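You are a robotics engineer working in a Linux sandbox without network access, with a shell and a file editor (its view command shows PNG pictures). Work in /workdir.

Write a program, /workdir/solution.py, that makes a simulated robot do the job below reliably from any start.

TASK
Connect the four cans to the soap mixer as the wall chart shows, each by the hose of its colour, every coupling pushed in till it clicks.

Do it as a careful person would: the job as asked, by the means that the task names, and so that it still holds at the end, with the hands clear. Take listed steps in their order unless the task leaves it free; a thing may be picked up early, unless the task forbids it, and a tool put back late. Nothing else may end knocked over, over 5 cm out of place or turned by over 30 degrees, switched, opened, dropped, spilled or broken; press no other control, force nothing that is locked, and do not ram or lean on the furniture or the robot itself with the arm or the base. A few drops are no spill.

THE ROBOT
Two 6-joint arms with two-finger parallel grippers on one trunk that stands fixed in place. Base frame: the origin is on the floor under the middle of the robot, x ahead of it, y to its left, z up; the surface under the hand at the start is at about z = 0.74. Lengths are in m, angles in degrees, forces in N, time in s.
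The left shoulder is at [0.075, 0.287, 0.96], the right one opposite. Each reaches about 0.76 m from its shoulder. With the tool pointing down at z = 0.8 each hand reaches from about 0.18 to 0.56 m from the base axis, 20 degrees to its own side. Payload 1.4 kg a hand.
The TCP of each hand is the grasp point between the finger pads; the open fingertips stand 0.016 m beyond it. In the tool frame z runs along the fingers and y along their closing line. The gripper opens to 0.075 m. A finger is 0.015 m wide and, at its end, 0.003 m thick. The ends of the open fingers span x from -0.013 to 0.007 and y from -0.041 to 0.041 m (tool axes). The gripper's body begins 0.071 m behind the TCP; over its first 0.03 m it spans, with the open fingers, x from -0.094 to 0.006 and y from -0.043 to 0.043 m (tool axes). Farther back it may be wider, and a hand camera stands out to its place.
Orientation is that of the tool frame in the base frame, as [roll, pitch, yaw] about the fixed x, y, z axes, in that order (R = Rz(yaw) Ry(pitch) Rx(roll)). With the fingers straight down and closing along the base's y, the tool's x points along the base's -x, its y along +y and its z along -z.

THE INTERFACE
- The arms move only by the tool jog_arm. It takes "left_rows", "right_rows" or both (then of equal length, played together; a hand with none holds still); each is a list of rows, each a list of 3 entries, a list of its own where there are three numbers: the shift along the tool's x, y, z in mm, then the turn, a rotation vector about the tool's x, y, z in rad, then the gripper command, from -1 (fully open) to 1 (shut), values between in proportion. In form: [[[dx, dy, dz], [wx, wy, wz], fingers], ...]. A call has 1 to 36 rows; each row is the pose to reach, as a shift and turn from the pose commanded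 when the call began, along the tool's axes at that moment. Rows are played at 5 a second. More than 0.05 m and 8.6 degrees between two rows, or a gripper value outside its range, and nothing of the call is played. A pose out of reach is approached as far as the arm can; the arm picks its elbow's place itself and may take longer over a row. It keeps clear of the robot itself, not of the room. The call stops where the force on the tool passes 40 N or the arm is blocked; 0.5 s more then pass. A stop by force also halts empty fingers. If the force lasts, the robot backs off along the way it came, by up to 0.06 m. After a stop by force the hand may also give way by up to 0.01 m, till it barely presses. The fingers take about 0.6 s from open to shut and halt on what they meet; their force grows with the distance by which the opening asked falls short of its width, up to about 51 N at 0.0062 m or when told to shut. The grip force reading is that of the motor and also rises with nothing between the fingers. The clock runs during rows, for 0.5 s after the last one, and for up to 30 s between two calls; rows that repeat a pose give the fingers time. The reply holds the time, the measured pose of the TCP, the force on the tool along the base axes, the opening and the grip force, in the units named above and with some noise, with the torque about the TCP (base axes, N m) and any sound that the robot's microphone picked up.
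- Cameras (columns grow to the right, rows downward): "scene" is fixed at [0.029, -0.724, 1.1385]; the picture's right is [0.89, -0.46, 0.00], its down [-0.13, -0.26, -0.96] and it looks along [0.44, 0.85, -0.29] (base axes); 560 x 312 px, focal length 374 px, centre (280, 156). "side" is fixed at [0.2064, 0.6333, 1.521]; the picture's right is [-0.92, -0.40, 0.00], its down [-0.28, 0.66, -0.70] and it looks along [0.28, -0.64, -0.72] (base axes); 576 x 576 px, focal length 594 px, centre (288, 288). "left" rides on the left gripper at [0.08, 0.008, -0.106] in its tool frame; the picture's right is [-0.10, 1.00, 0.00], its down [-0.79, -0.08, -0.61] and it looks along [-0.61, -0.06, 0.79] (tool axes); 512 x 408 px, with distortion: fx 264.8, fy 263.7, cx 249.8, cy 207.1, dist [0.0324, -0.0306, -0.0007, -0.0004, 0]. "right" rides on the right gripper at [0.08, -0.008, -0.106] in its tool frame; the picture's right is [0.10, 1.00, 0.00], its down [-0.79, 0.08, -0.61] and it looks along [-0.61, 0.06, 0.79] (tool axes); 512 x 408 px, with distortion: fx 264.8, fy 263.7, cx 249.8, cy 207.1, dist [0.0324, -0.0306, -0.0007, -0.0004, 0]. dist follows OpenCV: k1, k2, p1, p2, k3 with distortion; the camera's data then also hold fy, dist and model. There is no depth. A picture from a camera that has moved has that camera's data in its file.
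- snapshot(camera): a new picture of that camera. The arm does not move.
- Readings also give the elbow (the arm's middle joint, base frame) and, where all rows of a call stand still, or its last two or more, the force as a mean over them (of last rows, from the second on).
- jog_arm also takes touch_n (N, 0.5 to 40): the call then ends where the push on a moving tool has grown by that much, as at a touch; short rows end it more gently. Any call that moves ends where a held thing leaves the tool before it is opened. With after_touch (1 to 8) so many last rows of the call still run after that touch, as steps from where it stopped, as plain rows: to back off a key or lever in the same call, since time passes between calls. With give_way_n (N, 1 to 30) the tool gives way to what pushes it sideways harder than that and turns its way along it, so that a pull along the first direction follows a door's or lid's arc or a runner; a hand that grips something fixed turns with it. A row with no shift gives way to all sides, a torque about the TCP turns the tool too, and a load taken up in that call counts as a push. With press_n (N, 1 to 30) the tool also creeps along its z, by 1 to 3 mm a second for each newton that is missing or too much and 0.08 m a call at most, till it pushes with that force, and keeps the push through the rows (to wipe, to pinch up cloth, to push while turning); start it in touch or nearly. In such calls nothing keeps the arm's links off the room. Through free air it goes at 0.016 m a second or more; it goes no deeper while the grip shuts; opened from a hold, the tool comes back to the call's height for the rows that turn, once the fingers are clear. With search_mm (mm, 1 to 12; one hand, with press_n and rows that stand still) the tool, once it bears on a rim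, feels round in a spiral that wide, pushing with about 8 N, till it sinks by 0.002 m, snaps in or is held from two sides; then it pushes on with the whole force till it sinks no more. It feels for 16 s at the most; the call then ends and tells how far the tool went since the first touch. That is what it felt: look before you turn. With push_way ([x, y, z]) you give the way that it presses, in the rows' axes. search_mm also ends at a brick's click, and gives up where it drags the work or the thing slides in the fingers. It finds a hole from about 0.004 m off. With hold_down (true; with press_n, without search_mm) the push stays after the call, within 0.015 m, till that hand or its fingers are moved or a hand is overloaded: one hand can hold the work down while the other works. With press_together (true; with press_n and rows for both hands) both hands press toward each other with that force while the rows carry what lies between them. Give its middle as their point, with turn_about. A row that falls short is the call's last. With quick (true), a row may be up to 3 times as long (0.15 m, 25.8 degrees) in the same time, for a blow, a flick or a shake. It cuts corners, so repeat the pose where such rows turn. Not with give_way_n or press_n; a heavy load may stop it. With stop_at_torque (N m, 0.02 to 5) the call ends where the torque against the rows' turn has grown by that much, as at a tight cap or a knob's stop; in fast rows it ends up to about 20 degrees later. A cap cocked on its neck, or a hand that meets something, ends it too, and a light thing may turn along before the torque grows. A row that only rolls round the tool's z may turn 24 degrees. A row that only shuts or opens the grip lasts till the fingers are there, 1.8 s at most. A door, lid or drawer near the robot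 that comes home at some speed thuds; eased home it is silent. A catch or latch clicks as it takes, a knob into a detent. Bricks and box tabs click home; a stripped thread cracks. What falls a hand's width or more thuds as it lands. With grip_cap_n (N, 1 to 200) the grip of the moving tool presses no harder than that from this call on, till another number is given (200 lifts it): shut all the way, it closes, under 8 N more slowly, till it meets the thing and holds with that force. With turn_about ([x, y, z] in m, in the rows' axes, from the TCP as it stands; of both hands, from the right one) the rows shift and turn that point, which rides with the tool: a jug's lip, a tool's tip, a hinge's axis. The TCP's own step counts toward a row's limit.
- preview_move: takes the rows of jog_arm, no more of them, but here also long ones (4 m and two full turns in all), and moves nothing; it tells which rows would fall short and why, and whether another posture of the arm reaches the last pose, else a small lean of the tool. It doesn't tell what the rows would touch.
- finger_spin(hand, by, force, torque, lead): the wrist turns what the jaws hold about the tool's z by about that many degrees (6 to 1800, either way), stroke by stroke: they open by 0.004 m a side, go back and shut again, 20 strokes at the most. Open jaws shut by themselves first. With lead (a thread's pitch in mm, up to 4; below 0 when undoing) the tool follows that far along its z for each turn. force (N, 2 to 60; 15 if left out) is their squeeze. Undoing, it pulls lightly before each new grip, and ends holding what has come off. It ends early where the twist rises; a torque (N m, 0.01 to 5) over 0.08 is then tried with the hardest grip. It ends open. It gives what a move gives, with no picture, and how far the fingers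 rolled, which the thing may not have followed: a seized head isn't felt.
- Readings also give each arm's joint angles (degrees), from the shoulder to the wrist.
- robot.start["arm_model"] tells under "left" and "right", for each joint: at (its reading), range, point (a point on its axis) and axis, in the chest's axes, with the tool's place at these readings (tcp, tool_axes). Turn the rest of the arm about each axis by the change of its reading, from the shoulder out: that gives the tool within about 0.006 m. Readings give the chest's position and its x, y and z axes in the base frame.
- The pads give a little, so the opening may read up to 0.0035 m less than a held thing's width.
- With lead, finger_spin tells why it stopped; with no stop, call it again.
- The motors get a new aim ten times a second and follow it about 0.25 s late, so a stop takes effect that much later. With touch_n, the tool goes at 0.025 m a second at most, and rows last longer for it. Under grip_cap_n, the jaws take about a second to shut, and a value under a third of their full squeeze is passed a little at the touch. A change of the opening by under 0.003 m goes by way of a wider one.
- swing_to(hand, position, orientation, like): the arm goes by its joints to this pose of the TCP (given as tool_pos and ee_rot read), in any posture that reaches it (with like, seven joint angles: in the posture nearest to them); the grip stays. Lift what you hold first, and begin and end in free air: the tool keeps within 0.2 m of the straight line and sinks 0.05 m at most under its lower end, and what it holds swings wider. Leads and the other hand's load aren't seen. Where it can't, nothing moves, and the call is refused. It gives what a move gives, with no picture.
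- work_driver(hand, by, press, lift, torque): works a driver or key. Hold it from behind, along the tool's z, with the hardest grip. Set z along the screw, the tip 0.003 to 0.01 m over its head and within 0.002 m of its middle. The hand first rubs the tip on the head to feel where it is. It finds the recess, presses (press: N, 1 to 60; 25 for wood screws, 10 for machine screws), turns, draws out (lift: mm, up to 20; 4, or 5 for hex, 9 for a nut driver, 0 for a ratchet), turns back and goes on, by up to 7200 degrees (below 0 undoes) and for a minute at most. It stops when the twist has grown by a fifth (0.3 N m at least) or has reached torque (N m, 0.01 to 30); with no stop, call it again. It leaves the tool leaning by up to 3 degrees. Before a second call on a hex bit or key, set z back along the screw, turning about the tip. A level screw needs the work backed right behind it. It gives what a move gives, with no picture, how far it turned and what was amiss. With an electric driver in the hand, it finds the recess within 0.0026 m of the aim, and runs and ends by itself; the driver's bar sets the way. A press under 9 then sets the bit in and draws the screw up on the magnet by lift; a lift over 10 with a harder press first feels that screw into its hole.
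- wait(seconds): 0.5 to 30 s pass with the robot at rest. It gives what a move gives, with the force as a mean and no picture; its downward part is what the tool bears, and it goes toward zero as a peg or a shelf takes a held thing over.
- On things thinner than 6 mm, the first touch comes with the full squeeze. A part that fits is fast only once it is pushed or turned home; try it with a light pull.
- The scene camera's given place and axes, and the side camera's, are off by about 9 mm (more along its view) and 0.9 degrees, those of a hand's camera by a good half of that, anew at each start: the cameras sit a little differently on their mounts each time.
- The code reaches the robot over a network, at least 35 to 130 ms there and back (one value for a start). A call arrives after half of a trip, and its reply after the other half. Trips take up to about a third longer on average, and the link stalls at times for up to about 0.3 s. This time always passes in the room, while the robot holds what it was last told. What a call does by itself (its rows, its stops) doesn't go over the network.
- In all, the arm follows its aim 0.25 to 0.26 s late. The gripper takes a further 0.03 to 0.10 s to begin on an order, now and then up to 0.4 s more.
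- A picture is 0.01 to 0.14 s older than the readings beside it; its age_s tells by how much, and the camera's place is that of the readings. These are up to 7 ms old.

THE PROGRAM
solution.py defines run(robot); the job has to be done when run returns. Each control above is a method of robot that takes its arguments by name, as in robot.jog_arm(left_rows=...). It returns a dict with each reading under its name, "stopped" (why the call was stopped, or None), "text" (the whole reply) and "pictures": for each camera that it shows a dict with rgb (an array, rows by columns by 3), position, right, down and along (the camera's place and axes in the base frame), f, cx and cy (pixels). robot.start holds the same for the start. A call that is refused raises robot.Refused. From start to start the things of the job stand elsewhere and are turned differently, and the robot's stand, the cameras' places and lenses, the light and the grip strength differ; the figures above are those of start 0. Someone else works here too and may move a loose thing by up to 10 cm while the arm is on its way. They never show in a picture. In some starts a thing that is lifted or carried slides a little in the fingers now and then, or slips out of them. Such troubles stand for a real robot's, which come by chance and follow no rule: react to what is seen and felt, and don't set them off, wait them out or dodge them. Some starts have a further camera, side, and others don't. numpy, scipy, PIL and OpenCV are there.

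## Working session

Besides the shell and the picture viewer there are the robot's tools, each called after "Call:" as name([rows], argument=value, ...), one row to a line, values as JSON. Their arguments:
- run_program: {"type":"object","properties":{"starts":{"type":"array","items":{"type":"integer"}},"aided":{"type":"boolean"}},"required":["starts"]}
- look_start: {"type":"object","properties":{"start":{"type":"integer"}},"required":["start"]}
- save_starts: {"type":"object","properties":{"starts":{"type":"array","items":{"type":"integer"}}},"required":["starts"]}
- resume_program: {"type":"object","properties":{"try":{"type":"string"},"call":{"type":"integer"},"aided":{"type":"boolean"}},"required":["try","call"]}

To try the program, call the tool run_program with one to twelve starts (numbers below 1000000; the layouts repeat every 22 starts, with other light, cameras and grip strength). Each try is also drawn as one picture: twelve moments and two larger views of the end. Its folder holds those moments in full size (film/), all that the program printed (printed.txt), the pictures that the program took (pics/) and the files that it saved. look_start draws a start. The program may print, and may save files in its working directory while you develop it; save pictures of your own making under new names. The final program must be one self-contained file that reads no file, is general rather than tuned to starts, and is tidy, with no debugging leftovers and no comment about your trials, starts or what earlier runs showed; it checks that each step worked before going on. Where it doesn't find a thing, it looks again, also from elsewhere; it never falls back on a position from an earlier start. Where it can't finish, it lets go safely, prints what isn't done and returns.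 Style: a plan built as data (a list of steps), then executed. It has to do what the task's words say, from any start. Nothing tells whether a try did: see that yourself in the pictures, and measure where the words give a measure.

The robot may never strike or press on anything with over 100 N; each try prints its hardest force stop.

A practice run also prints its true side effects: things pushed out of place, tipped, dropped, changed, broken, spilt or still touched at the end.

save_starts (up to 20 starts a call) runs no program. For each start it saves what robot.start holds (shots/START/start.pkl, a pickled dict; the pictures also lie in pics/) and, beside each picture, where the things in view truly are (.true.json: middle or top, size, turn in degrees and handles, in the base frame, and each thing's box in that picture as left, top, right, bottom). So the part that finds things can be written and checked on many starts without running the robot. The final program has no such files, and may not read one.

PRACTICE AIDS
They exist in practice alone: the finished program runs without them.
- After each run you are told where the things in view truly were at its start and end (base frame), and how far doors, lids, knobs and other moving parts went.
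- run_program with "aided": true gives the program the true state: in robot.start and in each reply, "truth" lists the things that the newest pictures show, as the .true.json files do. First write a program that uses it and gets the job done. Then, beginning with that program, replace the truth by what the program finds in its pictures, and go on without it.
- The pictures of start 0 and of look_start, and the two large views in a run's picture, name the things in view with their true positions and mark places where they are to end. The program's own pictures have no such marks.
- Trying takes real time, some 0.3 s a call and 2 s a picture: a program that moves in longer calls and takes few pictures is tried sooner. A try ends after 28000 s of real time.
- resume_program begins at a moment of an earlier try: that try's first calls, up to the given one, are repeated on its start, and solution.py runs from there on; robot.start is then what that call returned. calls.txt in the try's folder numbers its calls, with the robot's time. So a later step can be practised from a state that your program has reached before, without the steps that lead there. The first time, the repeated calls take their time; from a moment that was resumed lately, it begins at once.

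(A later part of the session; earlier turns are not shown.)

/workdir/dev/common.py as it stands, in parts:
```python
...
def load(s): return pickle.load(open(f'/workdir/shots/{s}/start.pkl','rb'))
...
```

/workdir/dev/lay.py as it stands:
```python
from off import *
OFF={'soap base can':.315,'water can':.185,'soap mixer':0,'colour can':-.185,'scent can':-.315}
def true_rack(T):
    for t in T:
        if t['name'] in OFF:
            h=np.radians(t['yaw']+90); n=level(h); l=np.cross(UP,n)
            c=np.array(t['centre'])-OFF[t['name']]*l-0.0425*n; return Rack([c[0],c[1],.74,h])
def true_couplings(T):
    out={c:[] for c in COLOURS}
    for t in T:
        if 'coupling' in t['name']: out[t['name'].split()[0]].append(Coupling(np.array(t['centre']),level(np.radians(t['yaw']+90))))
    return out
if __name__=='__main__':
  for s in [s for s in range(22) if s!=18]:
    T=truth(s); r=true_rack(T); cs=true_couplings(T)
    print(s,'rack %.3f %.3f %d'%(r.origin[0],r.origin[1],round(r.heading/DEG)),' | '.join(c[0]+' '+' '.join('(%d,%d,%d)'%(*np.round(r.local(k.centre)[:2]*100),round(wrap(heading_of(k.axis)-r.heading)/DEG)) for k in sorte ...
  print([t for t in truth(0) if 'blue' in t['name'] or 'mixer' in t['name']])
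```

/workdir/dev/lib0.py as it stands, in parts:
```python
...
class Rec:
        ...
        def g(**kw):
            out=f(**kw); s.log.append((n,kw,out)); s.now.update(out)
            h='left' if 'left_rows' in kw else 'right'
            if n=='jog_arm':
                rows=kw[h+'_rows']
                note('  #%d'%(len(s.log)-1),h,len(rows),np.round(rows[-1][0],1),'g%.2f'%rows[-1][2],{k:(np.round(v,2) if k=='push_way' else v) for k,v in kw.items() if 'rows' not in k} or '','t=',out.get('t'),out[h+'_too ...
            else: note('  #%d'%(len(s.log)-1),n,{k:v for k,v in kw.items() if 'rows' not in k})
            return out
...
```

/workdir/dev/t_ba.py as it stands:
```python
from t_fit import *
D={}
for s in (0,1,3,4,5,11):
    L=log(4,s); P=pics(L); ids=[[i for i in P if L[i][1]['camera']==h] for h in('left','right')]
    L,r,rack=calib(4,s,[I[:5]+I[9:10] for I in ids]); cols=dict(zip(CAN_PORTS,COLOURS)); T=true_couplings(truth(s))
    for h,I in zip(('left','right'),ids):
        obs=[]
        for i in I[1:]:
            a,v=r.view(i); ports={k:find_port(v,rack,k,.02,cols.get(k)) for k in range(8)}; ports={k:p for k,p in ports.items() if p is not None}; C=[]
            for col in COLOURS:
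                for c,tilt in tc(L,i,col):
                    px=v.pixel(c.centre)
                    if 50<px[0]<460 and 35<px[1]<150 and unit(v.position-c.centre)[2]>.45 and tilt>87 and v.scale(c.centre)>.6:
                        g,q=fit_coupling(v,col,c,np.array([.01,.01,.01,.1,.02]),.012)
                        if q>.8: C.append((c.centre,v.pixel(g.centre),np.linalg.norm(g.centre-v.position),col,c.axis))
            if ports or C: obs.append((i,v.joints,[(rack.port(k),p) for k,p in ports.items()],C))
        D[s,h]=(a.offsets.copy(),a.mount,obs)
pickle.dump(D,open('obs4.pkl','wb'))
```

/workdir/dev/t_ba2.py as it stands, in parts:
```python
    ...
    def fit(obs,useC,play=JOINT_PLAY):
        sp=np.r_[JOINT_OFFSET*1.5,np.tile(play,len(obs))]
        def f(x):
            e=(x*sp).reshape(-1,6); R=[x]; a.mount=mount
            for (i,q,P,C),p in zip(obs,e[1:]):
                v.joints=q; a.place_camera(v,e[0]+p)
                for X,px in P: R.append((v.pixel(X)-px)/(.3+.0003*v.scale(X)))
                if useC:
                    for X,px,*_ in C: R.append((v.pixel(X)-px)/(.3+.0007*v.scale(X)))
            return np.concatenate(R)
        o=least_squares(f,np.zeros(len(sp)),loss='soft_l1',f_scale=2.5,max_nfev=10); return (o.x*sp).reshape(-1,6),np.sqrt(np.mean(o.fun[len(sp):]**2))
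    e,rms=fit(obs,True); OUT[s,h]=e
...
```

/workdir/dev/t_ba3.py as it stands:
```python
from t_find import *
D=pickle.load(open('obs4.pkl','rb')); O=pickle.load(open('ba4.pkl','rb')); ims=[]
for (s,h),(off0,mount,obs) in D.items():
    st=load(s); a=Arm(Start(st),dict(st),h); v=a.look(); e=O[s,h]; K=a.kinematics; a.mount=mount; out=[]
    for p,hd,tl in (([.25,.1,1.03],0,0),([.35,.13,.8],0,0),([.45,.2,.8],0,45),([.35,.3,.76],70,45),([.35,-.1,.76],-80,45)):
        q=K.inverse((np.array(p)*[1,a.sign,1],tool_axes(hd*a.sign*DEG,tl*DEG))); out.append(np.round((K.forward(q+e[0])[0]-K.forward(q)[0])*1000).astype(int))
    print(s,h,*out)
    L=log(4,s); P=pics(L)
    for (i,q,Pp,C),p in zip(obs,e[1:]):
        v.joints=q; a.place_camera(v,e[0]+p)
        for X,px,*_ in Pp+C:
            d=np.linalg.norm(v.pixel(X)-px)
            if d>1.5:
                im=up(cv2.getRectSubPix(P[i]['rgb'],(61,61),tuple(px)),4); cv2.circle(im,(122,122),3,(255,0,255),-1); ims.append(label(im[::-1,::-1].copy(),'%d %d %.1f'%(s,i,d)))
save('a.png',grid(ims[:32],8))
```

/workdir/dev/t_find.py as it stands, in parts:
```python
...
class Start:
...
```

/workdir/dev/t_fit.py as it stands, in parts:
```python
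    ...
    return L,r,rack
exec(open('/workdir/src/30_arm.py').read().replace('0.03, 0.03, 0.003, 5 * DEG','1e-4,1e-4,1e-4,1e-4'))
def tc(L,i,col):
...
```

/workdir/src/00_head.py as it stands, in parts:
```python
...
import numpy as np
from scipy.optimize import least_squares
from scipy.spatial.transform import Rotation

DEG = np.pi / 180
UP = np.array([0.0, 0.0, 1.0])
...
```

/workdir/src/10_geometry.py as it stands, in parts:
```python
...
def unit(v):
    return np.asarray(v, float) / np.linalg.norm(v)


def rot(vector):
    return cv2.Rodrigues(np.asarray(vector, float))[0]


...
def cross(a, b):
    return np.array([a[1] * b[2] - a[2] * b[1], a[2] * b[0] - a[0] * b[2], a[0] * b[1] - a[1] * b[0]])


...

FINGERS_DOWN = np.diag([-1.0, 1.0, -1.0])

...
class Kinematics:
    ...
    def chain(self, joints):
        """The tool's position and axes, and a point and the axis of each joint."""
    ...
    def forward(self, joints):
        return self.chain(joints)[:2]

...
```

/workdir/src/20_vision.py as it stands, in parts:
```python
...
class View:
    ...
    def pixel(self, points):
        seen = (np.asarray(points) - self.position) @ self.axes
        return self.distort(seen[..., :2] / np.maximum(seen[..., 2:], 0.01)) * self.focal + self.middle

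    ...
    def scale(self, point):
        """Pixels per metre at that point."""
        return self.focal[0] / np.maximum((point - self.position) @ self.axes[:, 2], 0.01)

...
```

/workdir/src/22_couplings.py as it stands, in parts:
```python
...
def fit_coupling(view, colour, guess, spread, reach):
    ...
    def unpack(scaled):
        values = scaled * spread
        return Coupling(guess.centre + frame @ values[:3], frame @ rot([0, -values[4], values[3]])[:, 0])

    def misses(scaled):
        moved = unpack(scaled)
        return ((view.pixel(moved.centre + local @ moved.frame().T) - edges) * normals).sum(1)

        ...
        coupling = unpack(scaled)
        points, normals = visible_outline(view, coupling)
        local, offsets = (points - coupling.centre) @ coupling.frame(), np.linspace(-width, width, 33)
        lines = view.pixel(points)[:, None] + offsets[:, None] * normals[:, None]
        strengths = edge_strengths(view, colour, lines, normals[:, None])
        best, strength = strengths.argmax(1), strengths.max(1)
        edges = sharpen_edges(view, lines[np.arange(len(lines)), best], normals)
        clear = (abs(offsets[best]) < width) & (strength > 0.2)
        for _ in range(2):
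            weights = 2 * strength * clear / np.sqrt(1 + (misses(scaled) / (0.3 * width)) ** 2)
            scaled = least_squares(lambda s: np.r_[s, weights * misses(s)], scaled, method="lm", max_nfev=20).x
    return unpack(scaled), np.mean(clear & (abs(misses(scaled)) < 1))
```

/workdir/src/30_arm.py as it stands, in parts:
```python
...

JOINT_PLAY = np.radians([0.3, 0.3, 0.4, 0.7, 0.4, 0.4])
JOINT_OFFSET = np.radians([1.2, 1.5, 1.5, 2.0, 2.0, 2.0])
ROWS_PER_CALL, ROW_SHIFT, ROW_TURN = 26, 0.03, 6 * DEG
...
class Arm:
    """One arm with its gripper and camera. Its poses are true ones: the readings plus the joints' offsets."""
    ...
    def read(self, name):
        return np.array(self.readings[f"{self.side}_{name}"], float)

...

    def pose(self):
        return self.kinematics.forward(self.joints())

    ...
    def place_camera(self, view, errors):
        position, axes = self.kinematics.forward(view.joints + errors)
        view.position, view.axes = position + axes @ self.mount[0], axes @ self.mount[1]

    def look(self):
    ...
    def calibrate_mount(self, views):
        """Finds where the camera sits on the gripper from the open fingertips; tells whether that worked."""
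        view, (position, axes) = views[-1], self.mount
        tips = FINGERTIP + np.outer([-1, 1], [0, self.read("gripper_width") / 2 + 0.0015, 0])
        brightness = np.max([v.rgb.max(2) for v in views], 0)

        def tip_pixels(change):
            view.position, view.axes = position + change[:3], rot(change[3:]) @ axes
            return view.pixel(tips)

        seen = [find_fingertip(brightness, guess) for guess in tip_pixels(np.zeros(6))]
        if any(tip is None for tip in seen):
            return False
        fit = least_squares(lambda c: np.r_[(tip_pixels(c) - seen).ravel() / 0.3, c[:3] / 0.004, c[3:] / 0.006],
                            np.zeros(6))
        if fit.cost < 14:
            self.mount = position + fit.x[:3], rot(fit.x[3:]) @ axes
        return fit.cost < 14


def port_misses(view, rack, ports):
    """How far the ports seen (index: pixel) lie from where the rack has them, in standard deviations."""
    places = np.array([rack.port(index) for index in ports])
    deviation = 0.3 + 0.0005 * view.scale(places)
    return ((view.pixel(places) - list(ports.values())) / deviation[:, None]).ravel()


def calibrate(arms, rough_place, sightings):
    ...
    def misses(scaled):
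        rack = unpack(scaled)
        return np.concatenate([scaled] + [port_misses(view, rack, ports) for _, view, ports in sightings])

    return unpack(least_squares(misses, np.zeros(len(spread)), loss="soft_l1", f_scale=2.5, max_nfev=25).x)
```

View /workdir/view/a.png

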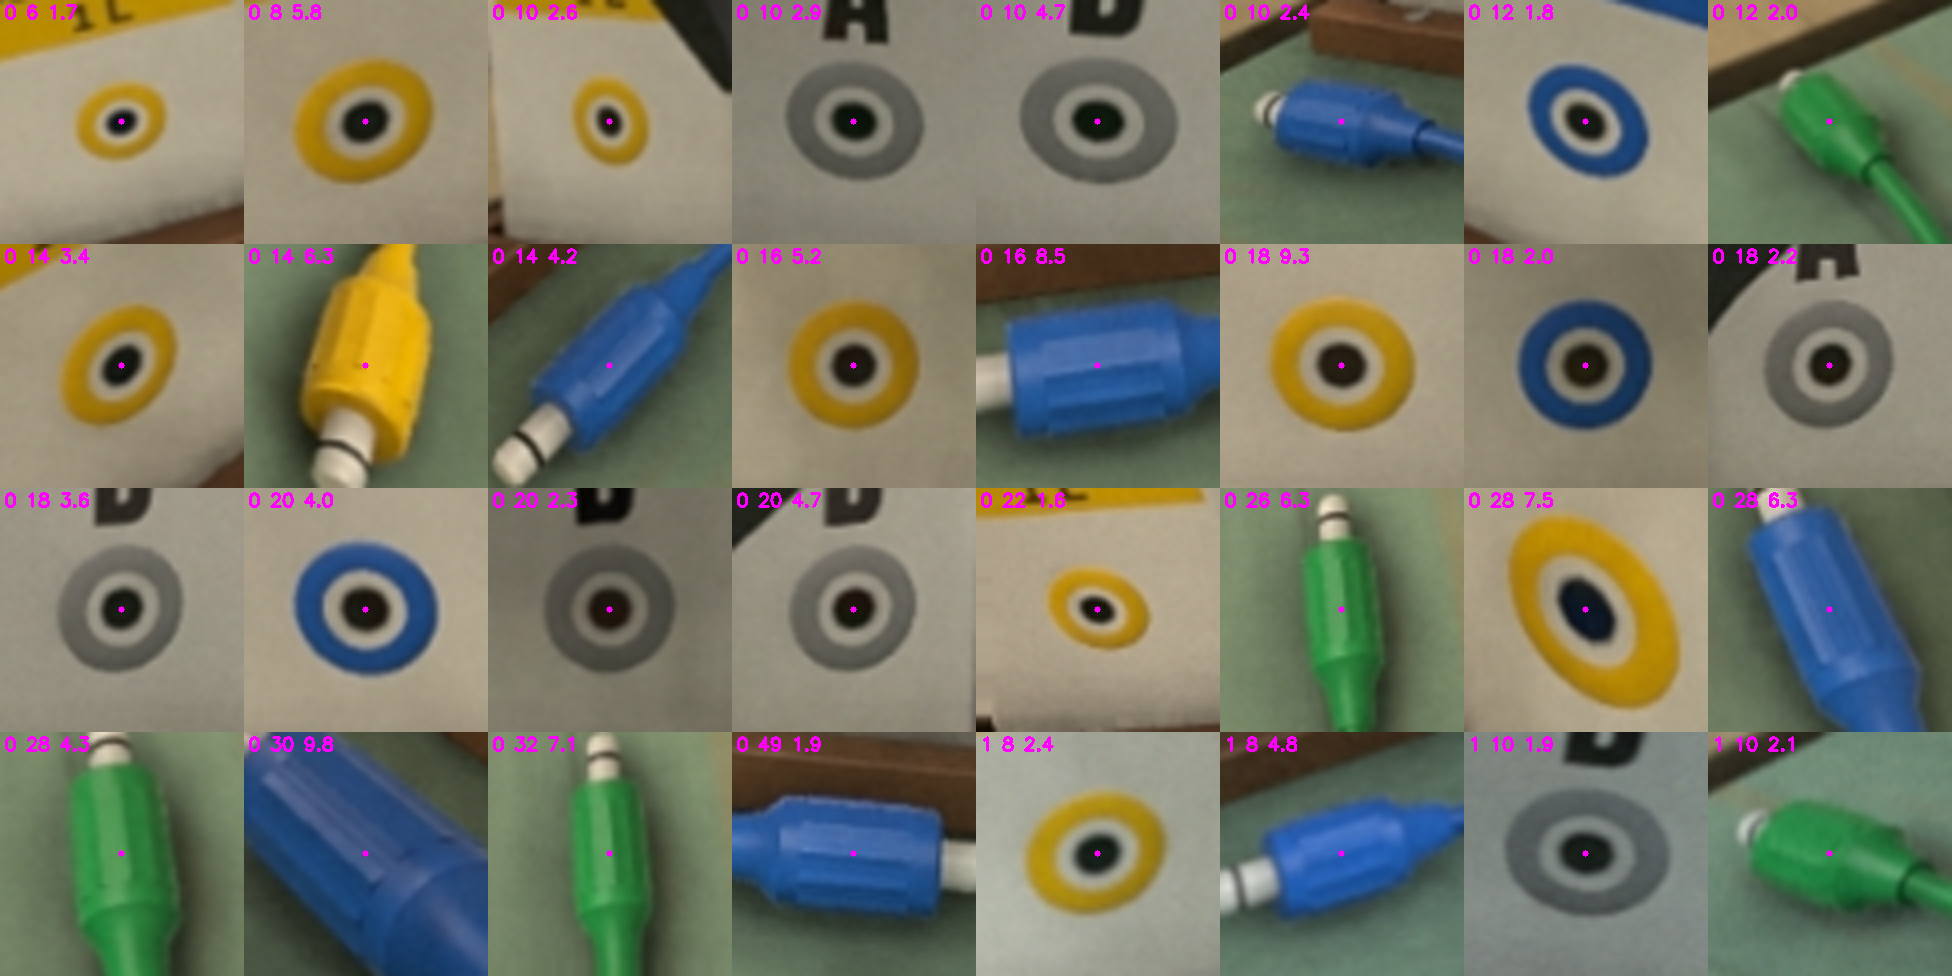

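```bash
cd /workdir; python3 - <<'E'
s=open('src/10_geometry.py').read()
s=s.replace('''FINGERS_DOWN =''','''def solve(misses, start, rounds=5, outlier=3.0):
    """The likeliest unknowns, where they and their misses are given in standard deviations (Gauss-Newton)."""
    values = np.array(start, float)
    steps = 1e-3 * np.eye(len(values))
    for number in range(rounds):
        now = misses(values)
        slopes = np.column_stack([misses(values + step) - now for step in steps]) / 1e-3
        weighted = slopes.T / (1 + (now / outlier) ** 2 * (number >= rounds - 3))
        values -= np.linalg.solve(weighted @ slopes + np.eye(len(values)), weighted @ now + values)
    return values


FINGERS_DOWN =''',1)
open('src/10_geometry.py','w').write(s)
s=open('src/00_head.py').read().replace('from scipy.optimize import least_squares\n',''); open('src/00_head.py','w').write(s)
s=open('src/22_couplings.py').read()
a=s.index('        for _ in range(2):\n            weights'); b=s.index('    return unpack(scaled), np.mean')
s=s[:a]+'''        scaled = solve(lambda values: 2 * strength * clear * misses(values), scaled, 2, 0.35 * width)
'''+s[b:]
open('src/22_couplings.py','w').write(s)
s=open('src/30_arm.py').read()
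s=s.replace('[0.3, 0.3, 0.4, 0.7, 0.4, 0.4]','[0.2, 0.2, 0.2, 0.3, 0.3, 0.25]').replace('[1.2, 1.5, 1.5, 2.0, 2.0, 2.0]','[1.5, 2.0, 2.0, 2.0, 2.5, 2.5]')
a=s.index('        fit = least_squares(lambda c'); b=s.index('def port_misses')
s=s[:a]+'''        spread = np.repeat([0.004, 0.006], 3)
        scaled = solve(lambda values: (tip_pixels(values * spread) - seen).ravel() / 0.3, np.zeros(6))
        if scaled @ scaled > 28:
            return False
        self.mount = position + (scaled * spread)[:3], rot((scaled * spread)[3:]) @ axes
        return True


'''+s[b:]
s=s.replace('''        return np.concatenate([scaled] + [port_misses(view, rack, ports) for _, view, ports in sightings])

    return unpack(least_squares(misses, np.zeros(len(spread)), loss="soft_l1", f_scale=2.5, max_nfev=25).x)''','''        return np.concatenate([port_misses(view, rack, ports) for _, view, ports in sightings]
                              + [arm.tcp_error() / 0.003 for arm in arms])

    return unpack(solve(misses, np.zeros(len(spread))))''')
s=s.replace('''    def pose(self):''','''    def tcp_error(self):
        """How far the offsets move the TCP from its reading, in the first posture."""
        return self.kinematics.forward(self.kinematics.at + self.offsets)[0] - self.kinematics.tcp

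    def pose(self):''')
open('src/30_arm.py','w').write(s)
s=open('dev/t_ba2.py').read()
s=s.replace("R=[x];","R=[];").replace("o=least_squares(f,np.zeros(len(sp)),loss='soft_l1',f_scale=2.5,max_nfev=10); return (o.x*sp).reshape(-1,6),np.sqrt(np.mean(o.fun[len(sp):]**2))","x=solve(f,np.zeros(len(sp))); return (x*sp).reshape(-1,6),np.sqrt(np.mean(f(x)**2))")
open('dev/t_ba2.py','w').write(s)
E
cd dev; time python3 t_ba.py; python3 t_ba2.py; python3 t_ba3.py 2>&1 | head -12; python3 t_fit2.py
```

```text
0 l off [ 1.1 -3.7  3.5 -3.4  2.1 -0. ] was [ 1.3 -3.3  2.4 -2.6  1.9  0.1] rms 0.69 play [0.28 0.22 0.13 0.14 0.26 0.07] err [ 3.2 -2.5  1.8] [1.3 1.8 1.7] size 0.990 0.013
0 r off [ 0.5 -0.3  0.   0.4  1.4  0.1] was [ 0.4 -0.1 -0.2  0.5  1.3  0.1] rms 0.32 play [0.1  0.08 0.08 0.11 0.18 0.1 ] err [ 0.6 -0.6 -0.2] [1.2 0.7 0.8] size 0.989 0.007
1 l off [-0.8 -2.5  1.7 -1.3 -1.   1.8] was [-0.7 -2.1  0.9 -0.4 -1.1  1.9] rms 0.59 play [0.21 0.1  0.1  0.24 0.23 0.08] err [ 2.1 -1.   1. ] [1.5 1.4 0.5] size 1.005 0.017
1 r off [ 1.2 -0.3  0.5 -0.4  3.   0.2] was [ 1.1 -0.1  0.1  0.   2.9  0.3] rms 0.53 play [0.06 0.12 0.04 0.05 0.15 0.09] err [0.3 0.3 0. ] [0.3 0.6 0.7] size 1.013 0.020
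3 l off [-2.2  1.5 -1.3  2.  -3.1  2. ] was [-2.2  1.3 -0.9  2.1 -3.   2.1] rms 0.66 play [0.17 0.15 0.16 0.27 0.27 0.12] err [-2.9  0.7 -0.6] [2.1 0.8 1. ] size 0.994 0.014
3 r off [-0.2  1.7 -1.7  2.5  0.7 -0.9] was [-0.1  1.6 -1.4  2.1  0.9 -0.8] rms 0.48 play [0.22 0.11 0.07 0.08 0.28 0.14] err [-1.5 -0.4 -0.9] [1.  1.7 0.7] size 1.001 0.012
4 l off [-1.  -2.8  2.2 -1.8 -1.9  0.5] was [-0.9 -2.6  1.2 -0.8 -2.1  0.4] rms 0.66 play [0.29 0.16 0.11 0.17 0.24 0.06] err [ 2.7 -0.7  2.9] [1.5 1.9 1.1] size 0.997 0.014
4 r off [ 0.1 -1.7  1.8 -1.3 -0.4  2.1] was [ 0.  -1.4  1.2 -1.  -0.6  2.1] rms 0.62 play [0.18 0.2  0.11 0.08 0.25 0.1 ] err [1.4 0.9 0.2] [1.6 1.5 1.6] size 1.006 0.013
5 l off [ 0.6 -3.1  2.3 -2.1  0.6 -1.7] was [ 1.  -2.8  1.7 -1.6  0.8 -1.4] rms 0.77 play [0.27 0.16 0.08 0.13 0.24 0.08] err [ 2.  -2.1  0.9] [1.  1.9 1.2] size 0.996 0.011
5 r off [ 0.9  0.7 -0.7  1.1  3.   1.1] was [ 0.9  0.8 -0.8  1.2  3.   1.1] rms 0.28 play [0.12 0.1  0.04 0.05 0.17 0.1 ] err [-0.3 -0.1 -0.7] [0.3 1.  0.5] size 1.008 0.013
11 l off [ 0.6  0.4 -0.7  1.3  2.5  2.6] was [ 0.6  0.5 -0.5  1.2  2.6  2.6] rms 0.25 play [0.1  0.05 0.05 0.1  0.16 0.1 ] err [-0.6  0.7 -0.8] [0.7 1.  0.2] size 1.003 0.012
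11 r off [ 0.3  0.4 -0.6  1.1  0.2 -4.2] was [ 0.4  0.5 -0.6  1.   0.4 -4.1] rms 0.33 play [0.09 0.11 0.03 0.05 0.25 0.13] err [ 0.   0.3 -1. ] [0.4 1.2 0.5] size 0.996 0.004
0 left [-1  2  0] [ 0 -1  7] [-4 -1 16] [ 1  0 12] [-2 -3 19]
0 right [ 0 -3  1] [ 0 -1  2] [ 0 -1  2] [ 1 -1  4] [0 0 1]
1 left [-2  1  5] [2 0 8] [ 0  2 11] [1 1 6] [ 3  2 15]
1 right [ 1 -3 -2] [ 0 -2 -1] [-1 -1  2] [ 1 -2  5] [-2  1  0]
3 left [0 0 1] [-1  3 -1] [ 0  5 -9] [-4  3 -8] [ 4  9 -8]
3 right [ 0 -5  0] [-2 -5 -3] [-1 -5 -8] [-2 -4 -3] [  2  -5 -11]
4 left [-3  1  4] [ 1 -1  8] [-1  1 11] [-1  0  5] [ 2  1 17]
4 right [-3  1  0] [-2  3  3] [-3  2  6] [-1  1  3] [-4  0  8]
5 left [-3  2  4] [ 1 -1  9] [-1 -1 14] [ 0 -1  9] [ 0 -4 18]
5 right [ 2 -4 -1] [ 0 -3 -2] [ 0 -2 -2] [ 2 -3  3] [-1 -1 -6]
11 left [1 3 0] [0 2 0] [ 0  1 -1] [3 3 4] [-1  1 -4]
11 right [-2 -4  1] [-2 -3  1] [-1 -2 -2] [-4 -1  0] [ 1  0 -2]
6 31 err [-3.4 -2.1  0.2] dh 0.5 pitch 0.1/0 q 0.96 t 0.0 [ -2.   -0.2 120.9]
6 33 err [-2.3 -1.4  1.4] dh 0.3 pitch 1.4/0 q 0.94 t 0.0 [-0.5 -2.  67.9]
6 35 err [-1.6 -1.4  0.3] dh 0.3 pitch -0.3/0 q 0.86 t 0.0 [-1.1 -1.5 27.5]
6 37 err [-3.5 -1.2  2.7] dh 0.3 pitch -2.3/0 q 0.93 t 0.0 [ 0.9 -2.3  5.7]
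6 39 err [-1.9 -0.8 -0. ] dh 1.6 pitch 2.4/0 q 0.70 t 0.0 [-0.7  0.8  8.2]
6 41 err [-1.6 -0.2  0.4] dh 1.7 pitch 2.1/0 q 0.73 t 0.0 [-1.3  0.7  8.9]
6 48 err [-2.  -1.5  0.4] dh -0.2 pitch -14.1/12 q 1.00 t 0.0 [-2.9 -7.6 81.2]
6 53 err [-1.4 -0.4 -0.4] dh -1.9 pitch -9.6/12 q 0.72 t 0.0 [39.2  1.  58.7]
6 55 err [-3.5  1.3 -1.9] dh 1.3 pitch -15.3/12 q 0.78 t 0.0 [12.4 -0.2 30.1]
6 57 err [-2.3  0.6  0. ] dh -0.0 pitch -7.8/11 q 0.54 t 0.0 [-3.4 -7.5 12.4]
6 61 err [-1.1  1.5  0.6] dh 1.0 pitch -11.1/11 q 0.71 t 0.0 [-5.7  0.9 14.6]
6 68 err [-0.4 -0.4  0.8] dh 0.5 pitch -14.3/12 q 0.61 t 0.0 [-5.4  0.9 14.7]
red [-1.7  1.3  0.2] 2.904035965116876 0.7361111111111112
yellow [ 3.  -1.  -1.6] 1.688540047664792 0.8484848484848485
yellow [-1.4  0.2  1. ] 4.568341754251721 0.9264705882352942
blue [-2.5  4.4  2.8] -2.3395334864425466 0.9846153846153847
blue [-2.7  4.8  0.8] -1.5827333306965776 1.0
red [-0.   4.2  1.3] 0.6809511240977049 0.7719298245614035
5 30 err [ 1.2 -2.2  2.9] dh -1.0 pitch 0.6/0 q 0.54 t 0.0 [72.1 -0.8 97.6]
5 35 err [-3.2 -3.4  6.8] dh 0.0 pitch 1.7/0 q 0.80 t 0.0 [31.3 -0.4 48.9]
5 40 err [-3.2 -5.   6.8] dh 1.2 pitch 2.0/0 q 0.95 t 0.0 [ 4.  -2.6 21.5]
5 42 err [-1.4 -4.8  5.5] dh 0.4 pitch 0.7/0 q 0.85 t 0.0 [-2.5 -4.6 15.4]
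5 48 err [ 0.4 -4.1  4.3] dh -1.6 pitch -5.8/0 q 0.63 t 0.0 [-2.3 -0.9 17.4]
5 58 err [1.8 3.2 7.3] dh 2.8 pitch 1.0/0 q 0.30 t 0.0 [ 2.5  5.5 17.9]
real	0m56.268s
user	0m55.650s
sys	0m0.952s
```

```bash
cd /workdir; sed -i 's/JOINT_OFFSET = .*/JOINT_OFFSET = np.full(6, 4 * DEG)/' src/30_arm.py; cd dev; cat > t_ba4.py <<'E'
from t_find import *
D=pickle.load(open('obs4.pkl','rb'))
for (s,h),(off0,mount,obs) in D.items():
    st=load(s); a=Arm(Start(st),dict(st),h); v=a.look(); f0=v.focal.copy(); m0=a.mount
    for ex in ([1e-9]*7,[.003]*3+[.008]*3+[1e-9],[.003]*3+[.008]*3+[.02]):
        sp=np.r_[ex,JOINT_OFFSET,np.tile(JOINT_PLAY,len(obs))]
        def f(x):
            z=x*sp; e=z[7:].reshape(-1,6); R=[]; a.mount=mount[0]+mount[1]@z[:3],mount[1]@rot(z[3:6]); v.focal=f0*(1+z[6])
            for (i,q,P,C),p in zip(obs,e[1:]):
                v.joints=q; a.place_camera(v,e[0]+p); X=np.array([o[0] for o in P+C]); px=np.array([o[1] for o in P+C]); w=np.array([.0003]*len(P)+[.0007]*len(C))
                R.append(((v.pixel(X)-px)/(.3+w*v.scale(X))[:,None]).ravel())
            return np.concatenate(R)
        x=solve(f,np.zeros(len(sp))); z=x*sp; e=z[7:].reshape(-1,6)
        print(s,h[0],'cost %5.1f %5.1f'%(x@x,(f(x)**2).sum()),np.round(e[0]/DEG,1),np.round(e[1:].std(0)/DEG,2),np.round(z[:3]*1000,1),np.round(z[3:6]/DEG,2),'%.3f'%z[6], np.round((mount[0]-m0[0])@mount[1]*1000,1))
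E
python3 t_ba4.py
```

```text
0 l cost  63.4  52.7 [ 1.2 -3.7  3.6 -3.4  2.1 -0. ] [0.28 0.22 0.13 0.14 0.26 0.07] [-0.  0. -0.] [-0. -0.  0.] -0.000 [ 3.9  1.5 -2.2]
0 l cost  43.6  19.0 [ 0.9 -1.9  2.8 -3.9  2.   0. ] [0.18 0.16 0.1  0.12 0.24 0.09] [-1.3  5.3 -5.8] [-0.29  0.12  0.17] -0.000 [ 3.9  1.5 -2.2]
0 l cost  40.0  19.5 [ 0.9 -1.9  3.  -4.2  2.1  0.1] [0.17 0.16 0.1  0.13 0.23 0.06] [-1.6  5.6 -3.4] [-0.31  0.17  0.23] -0.010 [ 3.9  1.5 -2.2]
0 r cost  16.8  11.4 [ 0.5 -0.3  0.   0.4  1.4  0.1] [0.1  0.08 0.08 0.11 0.18 0.1 ] [ 0.  0. -0.] [-0.  0.  0.] -0.000 [-0.2  1.5 -2.1]
0 r cost   8.9   8.1 [ 0.6  0.2 -0.2  0.4  1.7  0.3] [0.07 0.05 0.05 0.07 0.11 0.08] [-0.5  0.8 -1.3] [-0.34  0.25  0.23] 0.000 [-0.2  1.5 -2.1]
0 r cost   8.9   7.7 [ 0.6  0.3 -0.3  0.5  1.7  0.3] [0.07 0.05 0.05 0.08 0.11 0.07] [-0.6  0.7 -2.1] [-0.34  0.27  0.25] 0.003 [-0.2  1.5 -2.1]
1 l cost  39.3  43.7 [-0.8 -2.5  1.7 -1.3 -1.   1.8] [0.21 0.1  0.1  0.24 0.23 0.08] [-0.  0. -0.] [ 0. -0. -0.] -0.000 [ 4.6  2.2 -1.7]
1 l cost  16.6  20.9 [-0.6 -1.   1.3 -1.9 -0.6  2.1] [0.11 0.05 0.04 0.11 0.11 0.06] [ 0.4  5.1 -4.6] [ 0.32 -0.12 -0.15] -0.000 [ 4.6  2.2 -1.7]
1 l cost  15.2  21.7 [-0.6 -1.   1.3 -2.1 -0.6  2.1] [0.11 0.05 0.04 0.1  0.11 0.05] [ 0.3  5.3 -3.5] [ 0.31 -0.08 -0.12] -0.005 [ 4.6  2.2 -1.7]
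1 r cost   8.9  28.5 [ 1.2 -0.3  0.5 -0.4  3.   0.2] [0.06 0.12 0.04 0.05 0.15 0.09] [ 0.  0. -0.] [-0. -0. -0.] -0.000 [-2.  -1.6  2.8]
1 r cost   6.8  25.5 [ 1.   0.1  0.3 -0.5  2.8  0.2] [0.06 0.07 0.03 0.06 0.13 0.09] [ 0.7  1.4 -1.3] [-0.28 -0.14 -0.15] 0.000 [-2.  -1.6  2.8]
1 r cost   6.8  25.5 [ 1.   0.1  0.3 -0.4  2.7  0.2] [0.06 0.07 0.03 0.06 0.13 0.09] [ 0.7  1.4 -1.4] [-0.28 -0.14 -0.15] 0.000 [-2.  -1.6  2.8]
3 l cost  50.6  47.6 [-2.2  1.5 -1.3  2.  -3.2  2. ] [0.17 0.15 0.16 0.27 0.27 0.12] [ 0. -0.  0.] [ 0. -0. -0.] 0.000 [-6.4  1.2 -2.9]
3 l cost  45.7  21.9 [-2.   0.8 -1.3  2.6 -2.7  2. ] [0.12 0.09 0.15 0.28 0.25 0.14] [ 1.3 -1.2  3. ] [ 0.34 -0.55 -0.53] 0.000 [-6.4  1.2 -2.9]
3 l cost  44.8  22.1 [-2.   0.8 -1.4  2.7 -2.7  2. ] [0.11 0.09 0.15 0.29 0.24 0.14] [ 1.4 -1.5  1.9] [ 0.34 -0.58 -0.58] 0.005 [-6.4  1.2 -2.9]
3 r cost  27.1  23.3 [-0.2  1.7 -1.8  2.5  0.7 -0.9] [0.22 0.11 0.07 0.08 0.28 0.14] [-0.  0.  0.] [-0.  0.  0.] 0.000 [  2.9  -0.7 -12.1]
3 r cost  15.1   9.7 [-0.1  1.2 -1.3  2.7  0.8 -0.8] [0.13 0.06 0.06 0.15 0.2  0.07] [-0.9  0.9  3.6] [-0.06  0.19  0.19] 0.000 [  2.9  -0.7 -12.1]
3 r cost  14.9   9.3 [-0.1  1.2 -1.4  2.9  0.7 -0.9] [0.12 0.07 0.07 0.16 0.2  0.06] [-1.1  0.5  2.5] [-0.06  0.2   0.21] 0.005 [  2.9  -0.7 -12.1]
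4 l cost  54.6  53.7 [-1.  -2.8  2.2 -1.9 -1.9  0.5] [0.29 0.16 0.11 0.17 0.24 0.06] [-0.  0. -0.] [-0. -0. -0.] -0.000 [ 2.3 -5.1 -4.8]
4 l cost  28.8  17.0 [-0.7 -1.   1.3 -2.2 -1.4  0.8] [0.15 0.12 0.08 0.1  0.19 0.07] [ 0.3  2.9 -5.9] [-0.49 -0.2  -0.19] -0.000 [ 2.3 -5.1 -4.8]
4 l cost  23.7  15.4 [-0.7 -1.1  1.6 -2.5 -1.4  0.9] [0.15 0.1  0.08 0.08 0.19 0.05] [-0.1  3.2 -2.3] [-0.52 -0.11 -0.09] -0.014 [ 2.3 -5.1 -4.8]
4 r cost  28.4  36.5 [ 0.1 -1.7  1.8 -1.4 -0.4  2.1] [0.18 0.2  0.12 0.08 0.25 0.1 ] [-0. -0. -0.] [ 0. -0. -0.] -0.000 [ -1.8   2.6 -12. ]
4 r cost  13.0  24.8 [-0.2 -0.6  1.  -1.7 -0.8  2. ] [0.09 0.12 0.07 0.05 0.11 0.05] [ 0.5  3.  -5.1] [ 0.16 -0.34 -0.27] -0.000 [ -1.8   2.6 -12. ]
4 r cost  12.6  25.0 [-0.2 -0.6  1.1 -1.8 -0.7  2. ] [0.09 0.12 0.07 0.06 0.11 0.04] [ 0.6  3.1 -4.4] [ 0.16 -0.35 -0.28] -0.003 [ -1.8   2.6 -12. ]
5 l cost  46.5  71.8 [ 0.6 -3.1  2.3 -2.1  0.6 -1.7] [0.27 0.16 0.08 0.13 0.24 0.08] [-0. -0. -0.] [-0.  0.  0.] -0.000 [ 3.7 -5.1 -6.2]
5 l cost  28.1  21.9 [ 0.5 -1.9  1.7 -2.5  0.6 -1.5] [0.14 0.13 0.07 0.1  0.2  0.09] [-1.2  1.  -5.2] [-0.26  0.34  0.37] 0.000 [ 3.7 -5.1 -6.2]
5 l cost  28.2  21.8 [ 0.5 -1.9  1.7 -2.5  0.6 -1.5] [0.14 0.13 0.07 0.1  0.2  0.09] [-1.1  1.  -5.4] [-0.26  0.34  0.36] 0.001 [ 3.7 -5.1 -6.2]
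5 r cost  11.3   7.4 [ 0.9  0.7 -0.7  1.1  3.   1.1] [0.12 0.1  0.04 0.05 0.17 0.1 ] [0. 0. 0.] [-0. -0. -0.] 0.000 [ 0.8 -1.2  1. ]
5 r cost   6.2   4.2 [ 0.7  0.7 -0.4  0.9  2.7  1. ] [0.06 0.05 0.04 0.08 0.12 0.05] [0.9 3.  1. ] [ 0.04 -0.09 -0.11] 0.000 [ 0.8 -1.2  1. ]
5 r cost   6.0   4.1 [ 0.7  0.7 -0.5  1.   2.6  0.9] [0.06 0.05 0.04 0.09 0.12 0.05] [0.8 2.8 0.1] [ 0.04 -0.09 -0.11] 0.004 [ 0.8 -1.2  1. ]
11 l cost  12.7   6.7 [ 0.6  0.4 -0.7  1.3  2.5  2.6] [0.1  0.05 0.05 0.1  0.16 0.1 ] [-0. -0.  0.] [-0.  0.  0.] 0.000 [ 0.5 -2.2  9.9]
11 l cost  12.1   7.0 [ 0.6  0.3 -0.6  1.3  2.4  2.5] [0.09 0.05 0.05 0.1  0.14 0.1 ] [-0.4 -0.4  0.2] [-0.04  0.12  0.07] 0.000 [ 0.5 -2.2  9.9]
11 l cost  10.9   6.0 [ 0.5  0.3 -0.8  1.5  2.3  2.5] [0.08 0.04 0.05 0.11 0.14 0.08] [-0.3 -0.8 -1.9] [-0.04  0.07  0.03] 0.009 [ 0.5 -2.2  9.9]
11 r cost  15.0   9.0 [ 0.3  0.4 -0.6  1.2  0.2 -4.2] [0.09 0.11 0.03 0.05 0.25 0.13] [0. 0. 0.] [-0. -0. -0.] 0.000 [-0.5 -2.5  3.3]
11 r cost   9.1   5.4 [ 0.1  0.8 -0.5  1.  -0.1 -4.2] [0.09 0.07 0.03 0.05 0.15 0.07] [0.7 3.1 0.1] [-0.2  -0.14 -0.23] 0.000 [-0.5 -2.5  3.3]
11 r cost   9.0   4.9 [ 0.1  0.8 -0.7  1.2 -0.1 -4.3] [0.08 0.07 0.03 0.07 0.15 0.07] [ 0.4  2.7 -1.1] [-0.19 -0.13 -0.2 ] 0.005 [-0.5 -2.5  3.3]
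```

```bash
cd /workdir/dev; cat > t_ba5.py <<'E'
from t_find import *
from multiprocessing import Pool
D=pickle.load(open('obs4.pkl','rb'))
G={'tip':[.008]*3,'toolT':[.005]*3,'toolR':[.04]*3,'baseT':[.006]*3,'baseR':[.04]*3,'flex':[.03]*3,'gain':[.015]*6,'links':[.004]*3,'tiltB':[.02]*2}
M=[['tip'],['tip','toolT'],['toolR'],['tip','baseT'],['tip','baseR'],['tip','flex'],['tip','gain'],['tip','links'],['tip','tiltB']]
def job(key):
    s,h=key; off0,mount,obs=D[key]; st=load(s); a=Arm(Start(st),dict(st),h); v=a.look(); K=a.kinematics; out=[]
    for m in M:
        ex=np.concatenate([G[k] for k in m]); n=len(ex); sp=np.r_[ex,JOINT_OFFSET,np.tile(JOINT_PLAY,len(obs))]
        def f(x):
            z=x*sp; e=z[n:].reshape(-1,6); R=[]; g={k:np.zeros(len(G[k])) for k in G}; j=0
            for k in m: g[k]=z[j:j+len(G[k])]; j+=len(G[k])
            for (i,q,P,C),p in zip(obs,e[1:]):
                dq=e[0]+p+g['gain']*(q-K.at)
                if 'flex' in m:
                    t,A,pts,ax=K.chain(q); w=t+A@[-.03,0,-.1]
                    for k in (1,2,3): dq[k]+=g['flex'][k-1]*(cross(w-pts[k],-UP)@ax[k])/.3
                t,A,pts,ax=K.chain(q+dq)
                if 'links' in m: t=t+sum(g['links'][k]*unit(pts[k+2]-pts[k+1]) for k in range(3))
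                if 'tiltB' in m: B=rot([*g['tiltB'],0]); t=pts[0]+B@(t-pts[0]); A=B@A
                t=t+A@g['toolT']+g['baseT']; A=rot(g['baseR'])@A@rot(g['tip']+g['toolR'])
                v.position,v.axes=t+A@mount[0],A@mount[1]
                X=np.array([o[0] for o in P+C]); px=np.array([o[1] for o in P+C]); w=np.array([.0003]*len(P)+[.0007]*len(C))
                R.append(((v.pixel(X)-px)/(.3+w*v.scale(X))[:,None]).ravel())
            return np.concatenate(R)
        x=solve(f,np.zeros(len(sp)),4); z=x*sp
        out.append((x@x+(f(x)**2).sum(),z[:n],z[n:n+6]))
    return out
if __name__=='__main__':
    R=Pool(2).map(job,list(D)); print(M)
    for k,o in zip(D,R): print(k,np.round([c[0] for c in o]))
    tot=np.sum([[c[0] for c in o] for o in R],0); print(tot)
    for b in np.argsort(tot)[:2]:
        print(M[b])
        for k,o in zip(D,R): print(k,np.round(o[b][1]*1000,1),np.round(o[b][2]/DEG,1))
E
OMP_NUM_THREADS=1 python3 t_ba5.py
```

```text
[['tip'], ['tip', 'toolT'], ['toolR'], ['tip', 'baseT'], ['tip', 'baseR'], ['tip', 'flex'], ['tip', 'gain'], ['tip', 'links'], ['tip', 'tiltB']]
(0, 'left') [110.  57. 107.  21. 104.  79.  47.  81. 100.]
(0, 'right') [19. 17. 18. 18. 18. 16. 16. 17. 16.]
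(1, 'left') [80. 33. 78. 25. 77. 71. 46. 63. 75.]
(1, 'right') [34. 32. 32. 31. 30. 30. 30. 31. 26.]
(3, 'left') [80. 67. 75. 20. 78. 66. 37. 70. 70.]
(3, 'right') [48. 24. 47. 15. 46. 45. 20. 46. 43.]
(4, 'left') [95. 43. 91. 17. 88. 75. 41. 71. 92.]
(4, 'right') [60. 35. 58. 31. 59. 44. 34. 47. 55.]
(5, 'left') [103.  48. 100.  17.  96.  91.  49.  95.  99.]
(5, 'right') [18.  9. 17.  8. 12. 17. 12. 16. 10.]
(11, 'left') [19. 19. 19. 14. 19. 17. 14. 19. 16.]
(11, 'right') [20. 14. 19. 10. 16. 20. 17. 17.  9.]
[684.929  396.8399 660.6267 226.9059 641.8484 571.9179 363.9106 571.7989 611.5189]
['tip', 'baseT']
(0, 'left') [  0.9  -1.4   1.1 -14.5  -1.    7. ] [ 0.6 -0.3  1.  -4.5  2.1 -0.3]
(0, 'right') [-7.2 -5.6 -0.5  0.2  0.3  2.4] [ 0.6  0.2 -0.   0.3  1.7  0.3]
(1, 'left') [-4.9  7.8 -0.6 -7.7  3.3  4.4] [-0.2 -0.4  0.7 -2.4 -1.   2.3]
(1, 'right') [ 0.2 -5.1 -0.2 -2.6  2.2  2.3] [ 0.7  0.1  0.3 -0.5  2.8 -0.1]
(3, 'left') [ 2.9  4.5 -0.2 11.3  5.4 -0.1] [-0.9  0.1  0.   2.7 -2.9  3.1]
(3, 'right') [-2.9 -0.2  0.3  8.6  1.1 -0.3] [-0.1  0.2 -0.3  2.8  0.7 -0.8]
(4, 'left') [ -2.4  -4.5  -0.  -11.5   3.7   4.1] [-0.3 -0.1  0.1 -2.6 -1.8  1. ]
(4, 'right') [  3.    1.7   0.3 -10.4  -0.8   5.2] [-0.4  0.6 -0.1 -2.  -0.5  1.7]
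(5, 'left') [ -4.6  -0.8   1.  -12.3  -2.    2.3] [ 0.  -0.6  0.4 -3.   0.4 -2.1]
(5, 'right') [0.5 1.5 0.2 2.2 3.5 2.8] [ 0.4  0.4 -0.   0.8  2.6  0.7]
(11, 'left') [-2.8 -1.5 -1.2  3.9 -0.2  1.3] [ 0.7 -0.   0.1  1.2  2.3  2.6]
(11, 'right') [ 1.1 -2.9 -1.4  1.9  3.8  4.8] [-0.3  0.7 -0.3  1.  -0.2 -4.6]
['tip', 'gain']
(0, 'left') [-4.8 -8.1  2.9 19.9 31.   1.9 -5.6 -9.5  3.9] [ 1.8 -4.   3.7 -4.   2.1  0.3]
(0, 'right') [-6.1 -4.1  0.2  1.2 -0.1 -2.4 -7.   4.2 -2.3] [ 0.6 -0.2 -0.1  0.2  1.6  0.2]
(1, 'left') [  2.1   2.1   1.   14.8  -1.3  -7.  -18.6  -9.1   1. ] [-0.6 -2.5  1.8 -1.9 -0.8  2. ]
(1, 'right') [ 3.5 -2.6 -0.6 -1.7 10.9  2.4  2.1  5.   0.9] [ 1.3 -0.3  0.6 -0.4  3.   0.3]
(3, 'left') [ 13.1  11.   -3.2 -11.  -16.8 -21.5 -14.3  10.7  -7.1] [-2.3  1.6 -0.8  1.6 -2.7  1.9]
(3, 'right') [ -4.5   4.6   1.4 -17.1 -12.9  -5.7  -3.8   7.   -9.6] [-0.6  1.7 -1.6  2.3  0.8 -1.2]
(4, 'left') [  4.6 -12.5   0.6  18.   21.7  -4.  -12.2 -10.5   5.7] [-0.6 -2.9  2.2 -2.3 -1.6  0.7]
(4, 'right') [ 5.2 -0.4 -0.5 13.  19.4 -3.7 -3.9 -9.   5.2] [-0.3 -1.8  2.  -1.6 -0.3  2.1]
(5, 'left') [-10.  -11.9   2.7  15.9  20.1  -0.7  -7.8 -17.8   4.4] [ 0.8 -3.1  2.4 -2.4  0.3 -1.6]
(5, 'right') [ 3.9  4.4 -1.  -7.8  2.4 -1.  -0.2  7.5 -5.2] [ 1.1  0.5 -0.5  0.8  2.8  1.1]
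(11, 'left') [-2.5  0.2 -0.8 -5.2 -3.9 -3.1 -6.3  2.7 -4.2] [ 0.6  0.5 -0.7  1.   2.3  2.6]
(11, 'right') [ 4.3 -0.8 -3.4 -3.4 -4.5 -1.  -3.6  5.9 -4.7] [ 0.1  0.4 -0.6  0.9 -0.1 -4.3]
```

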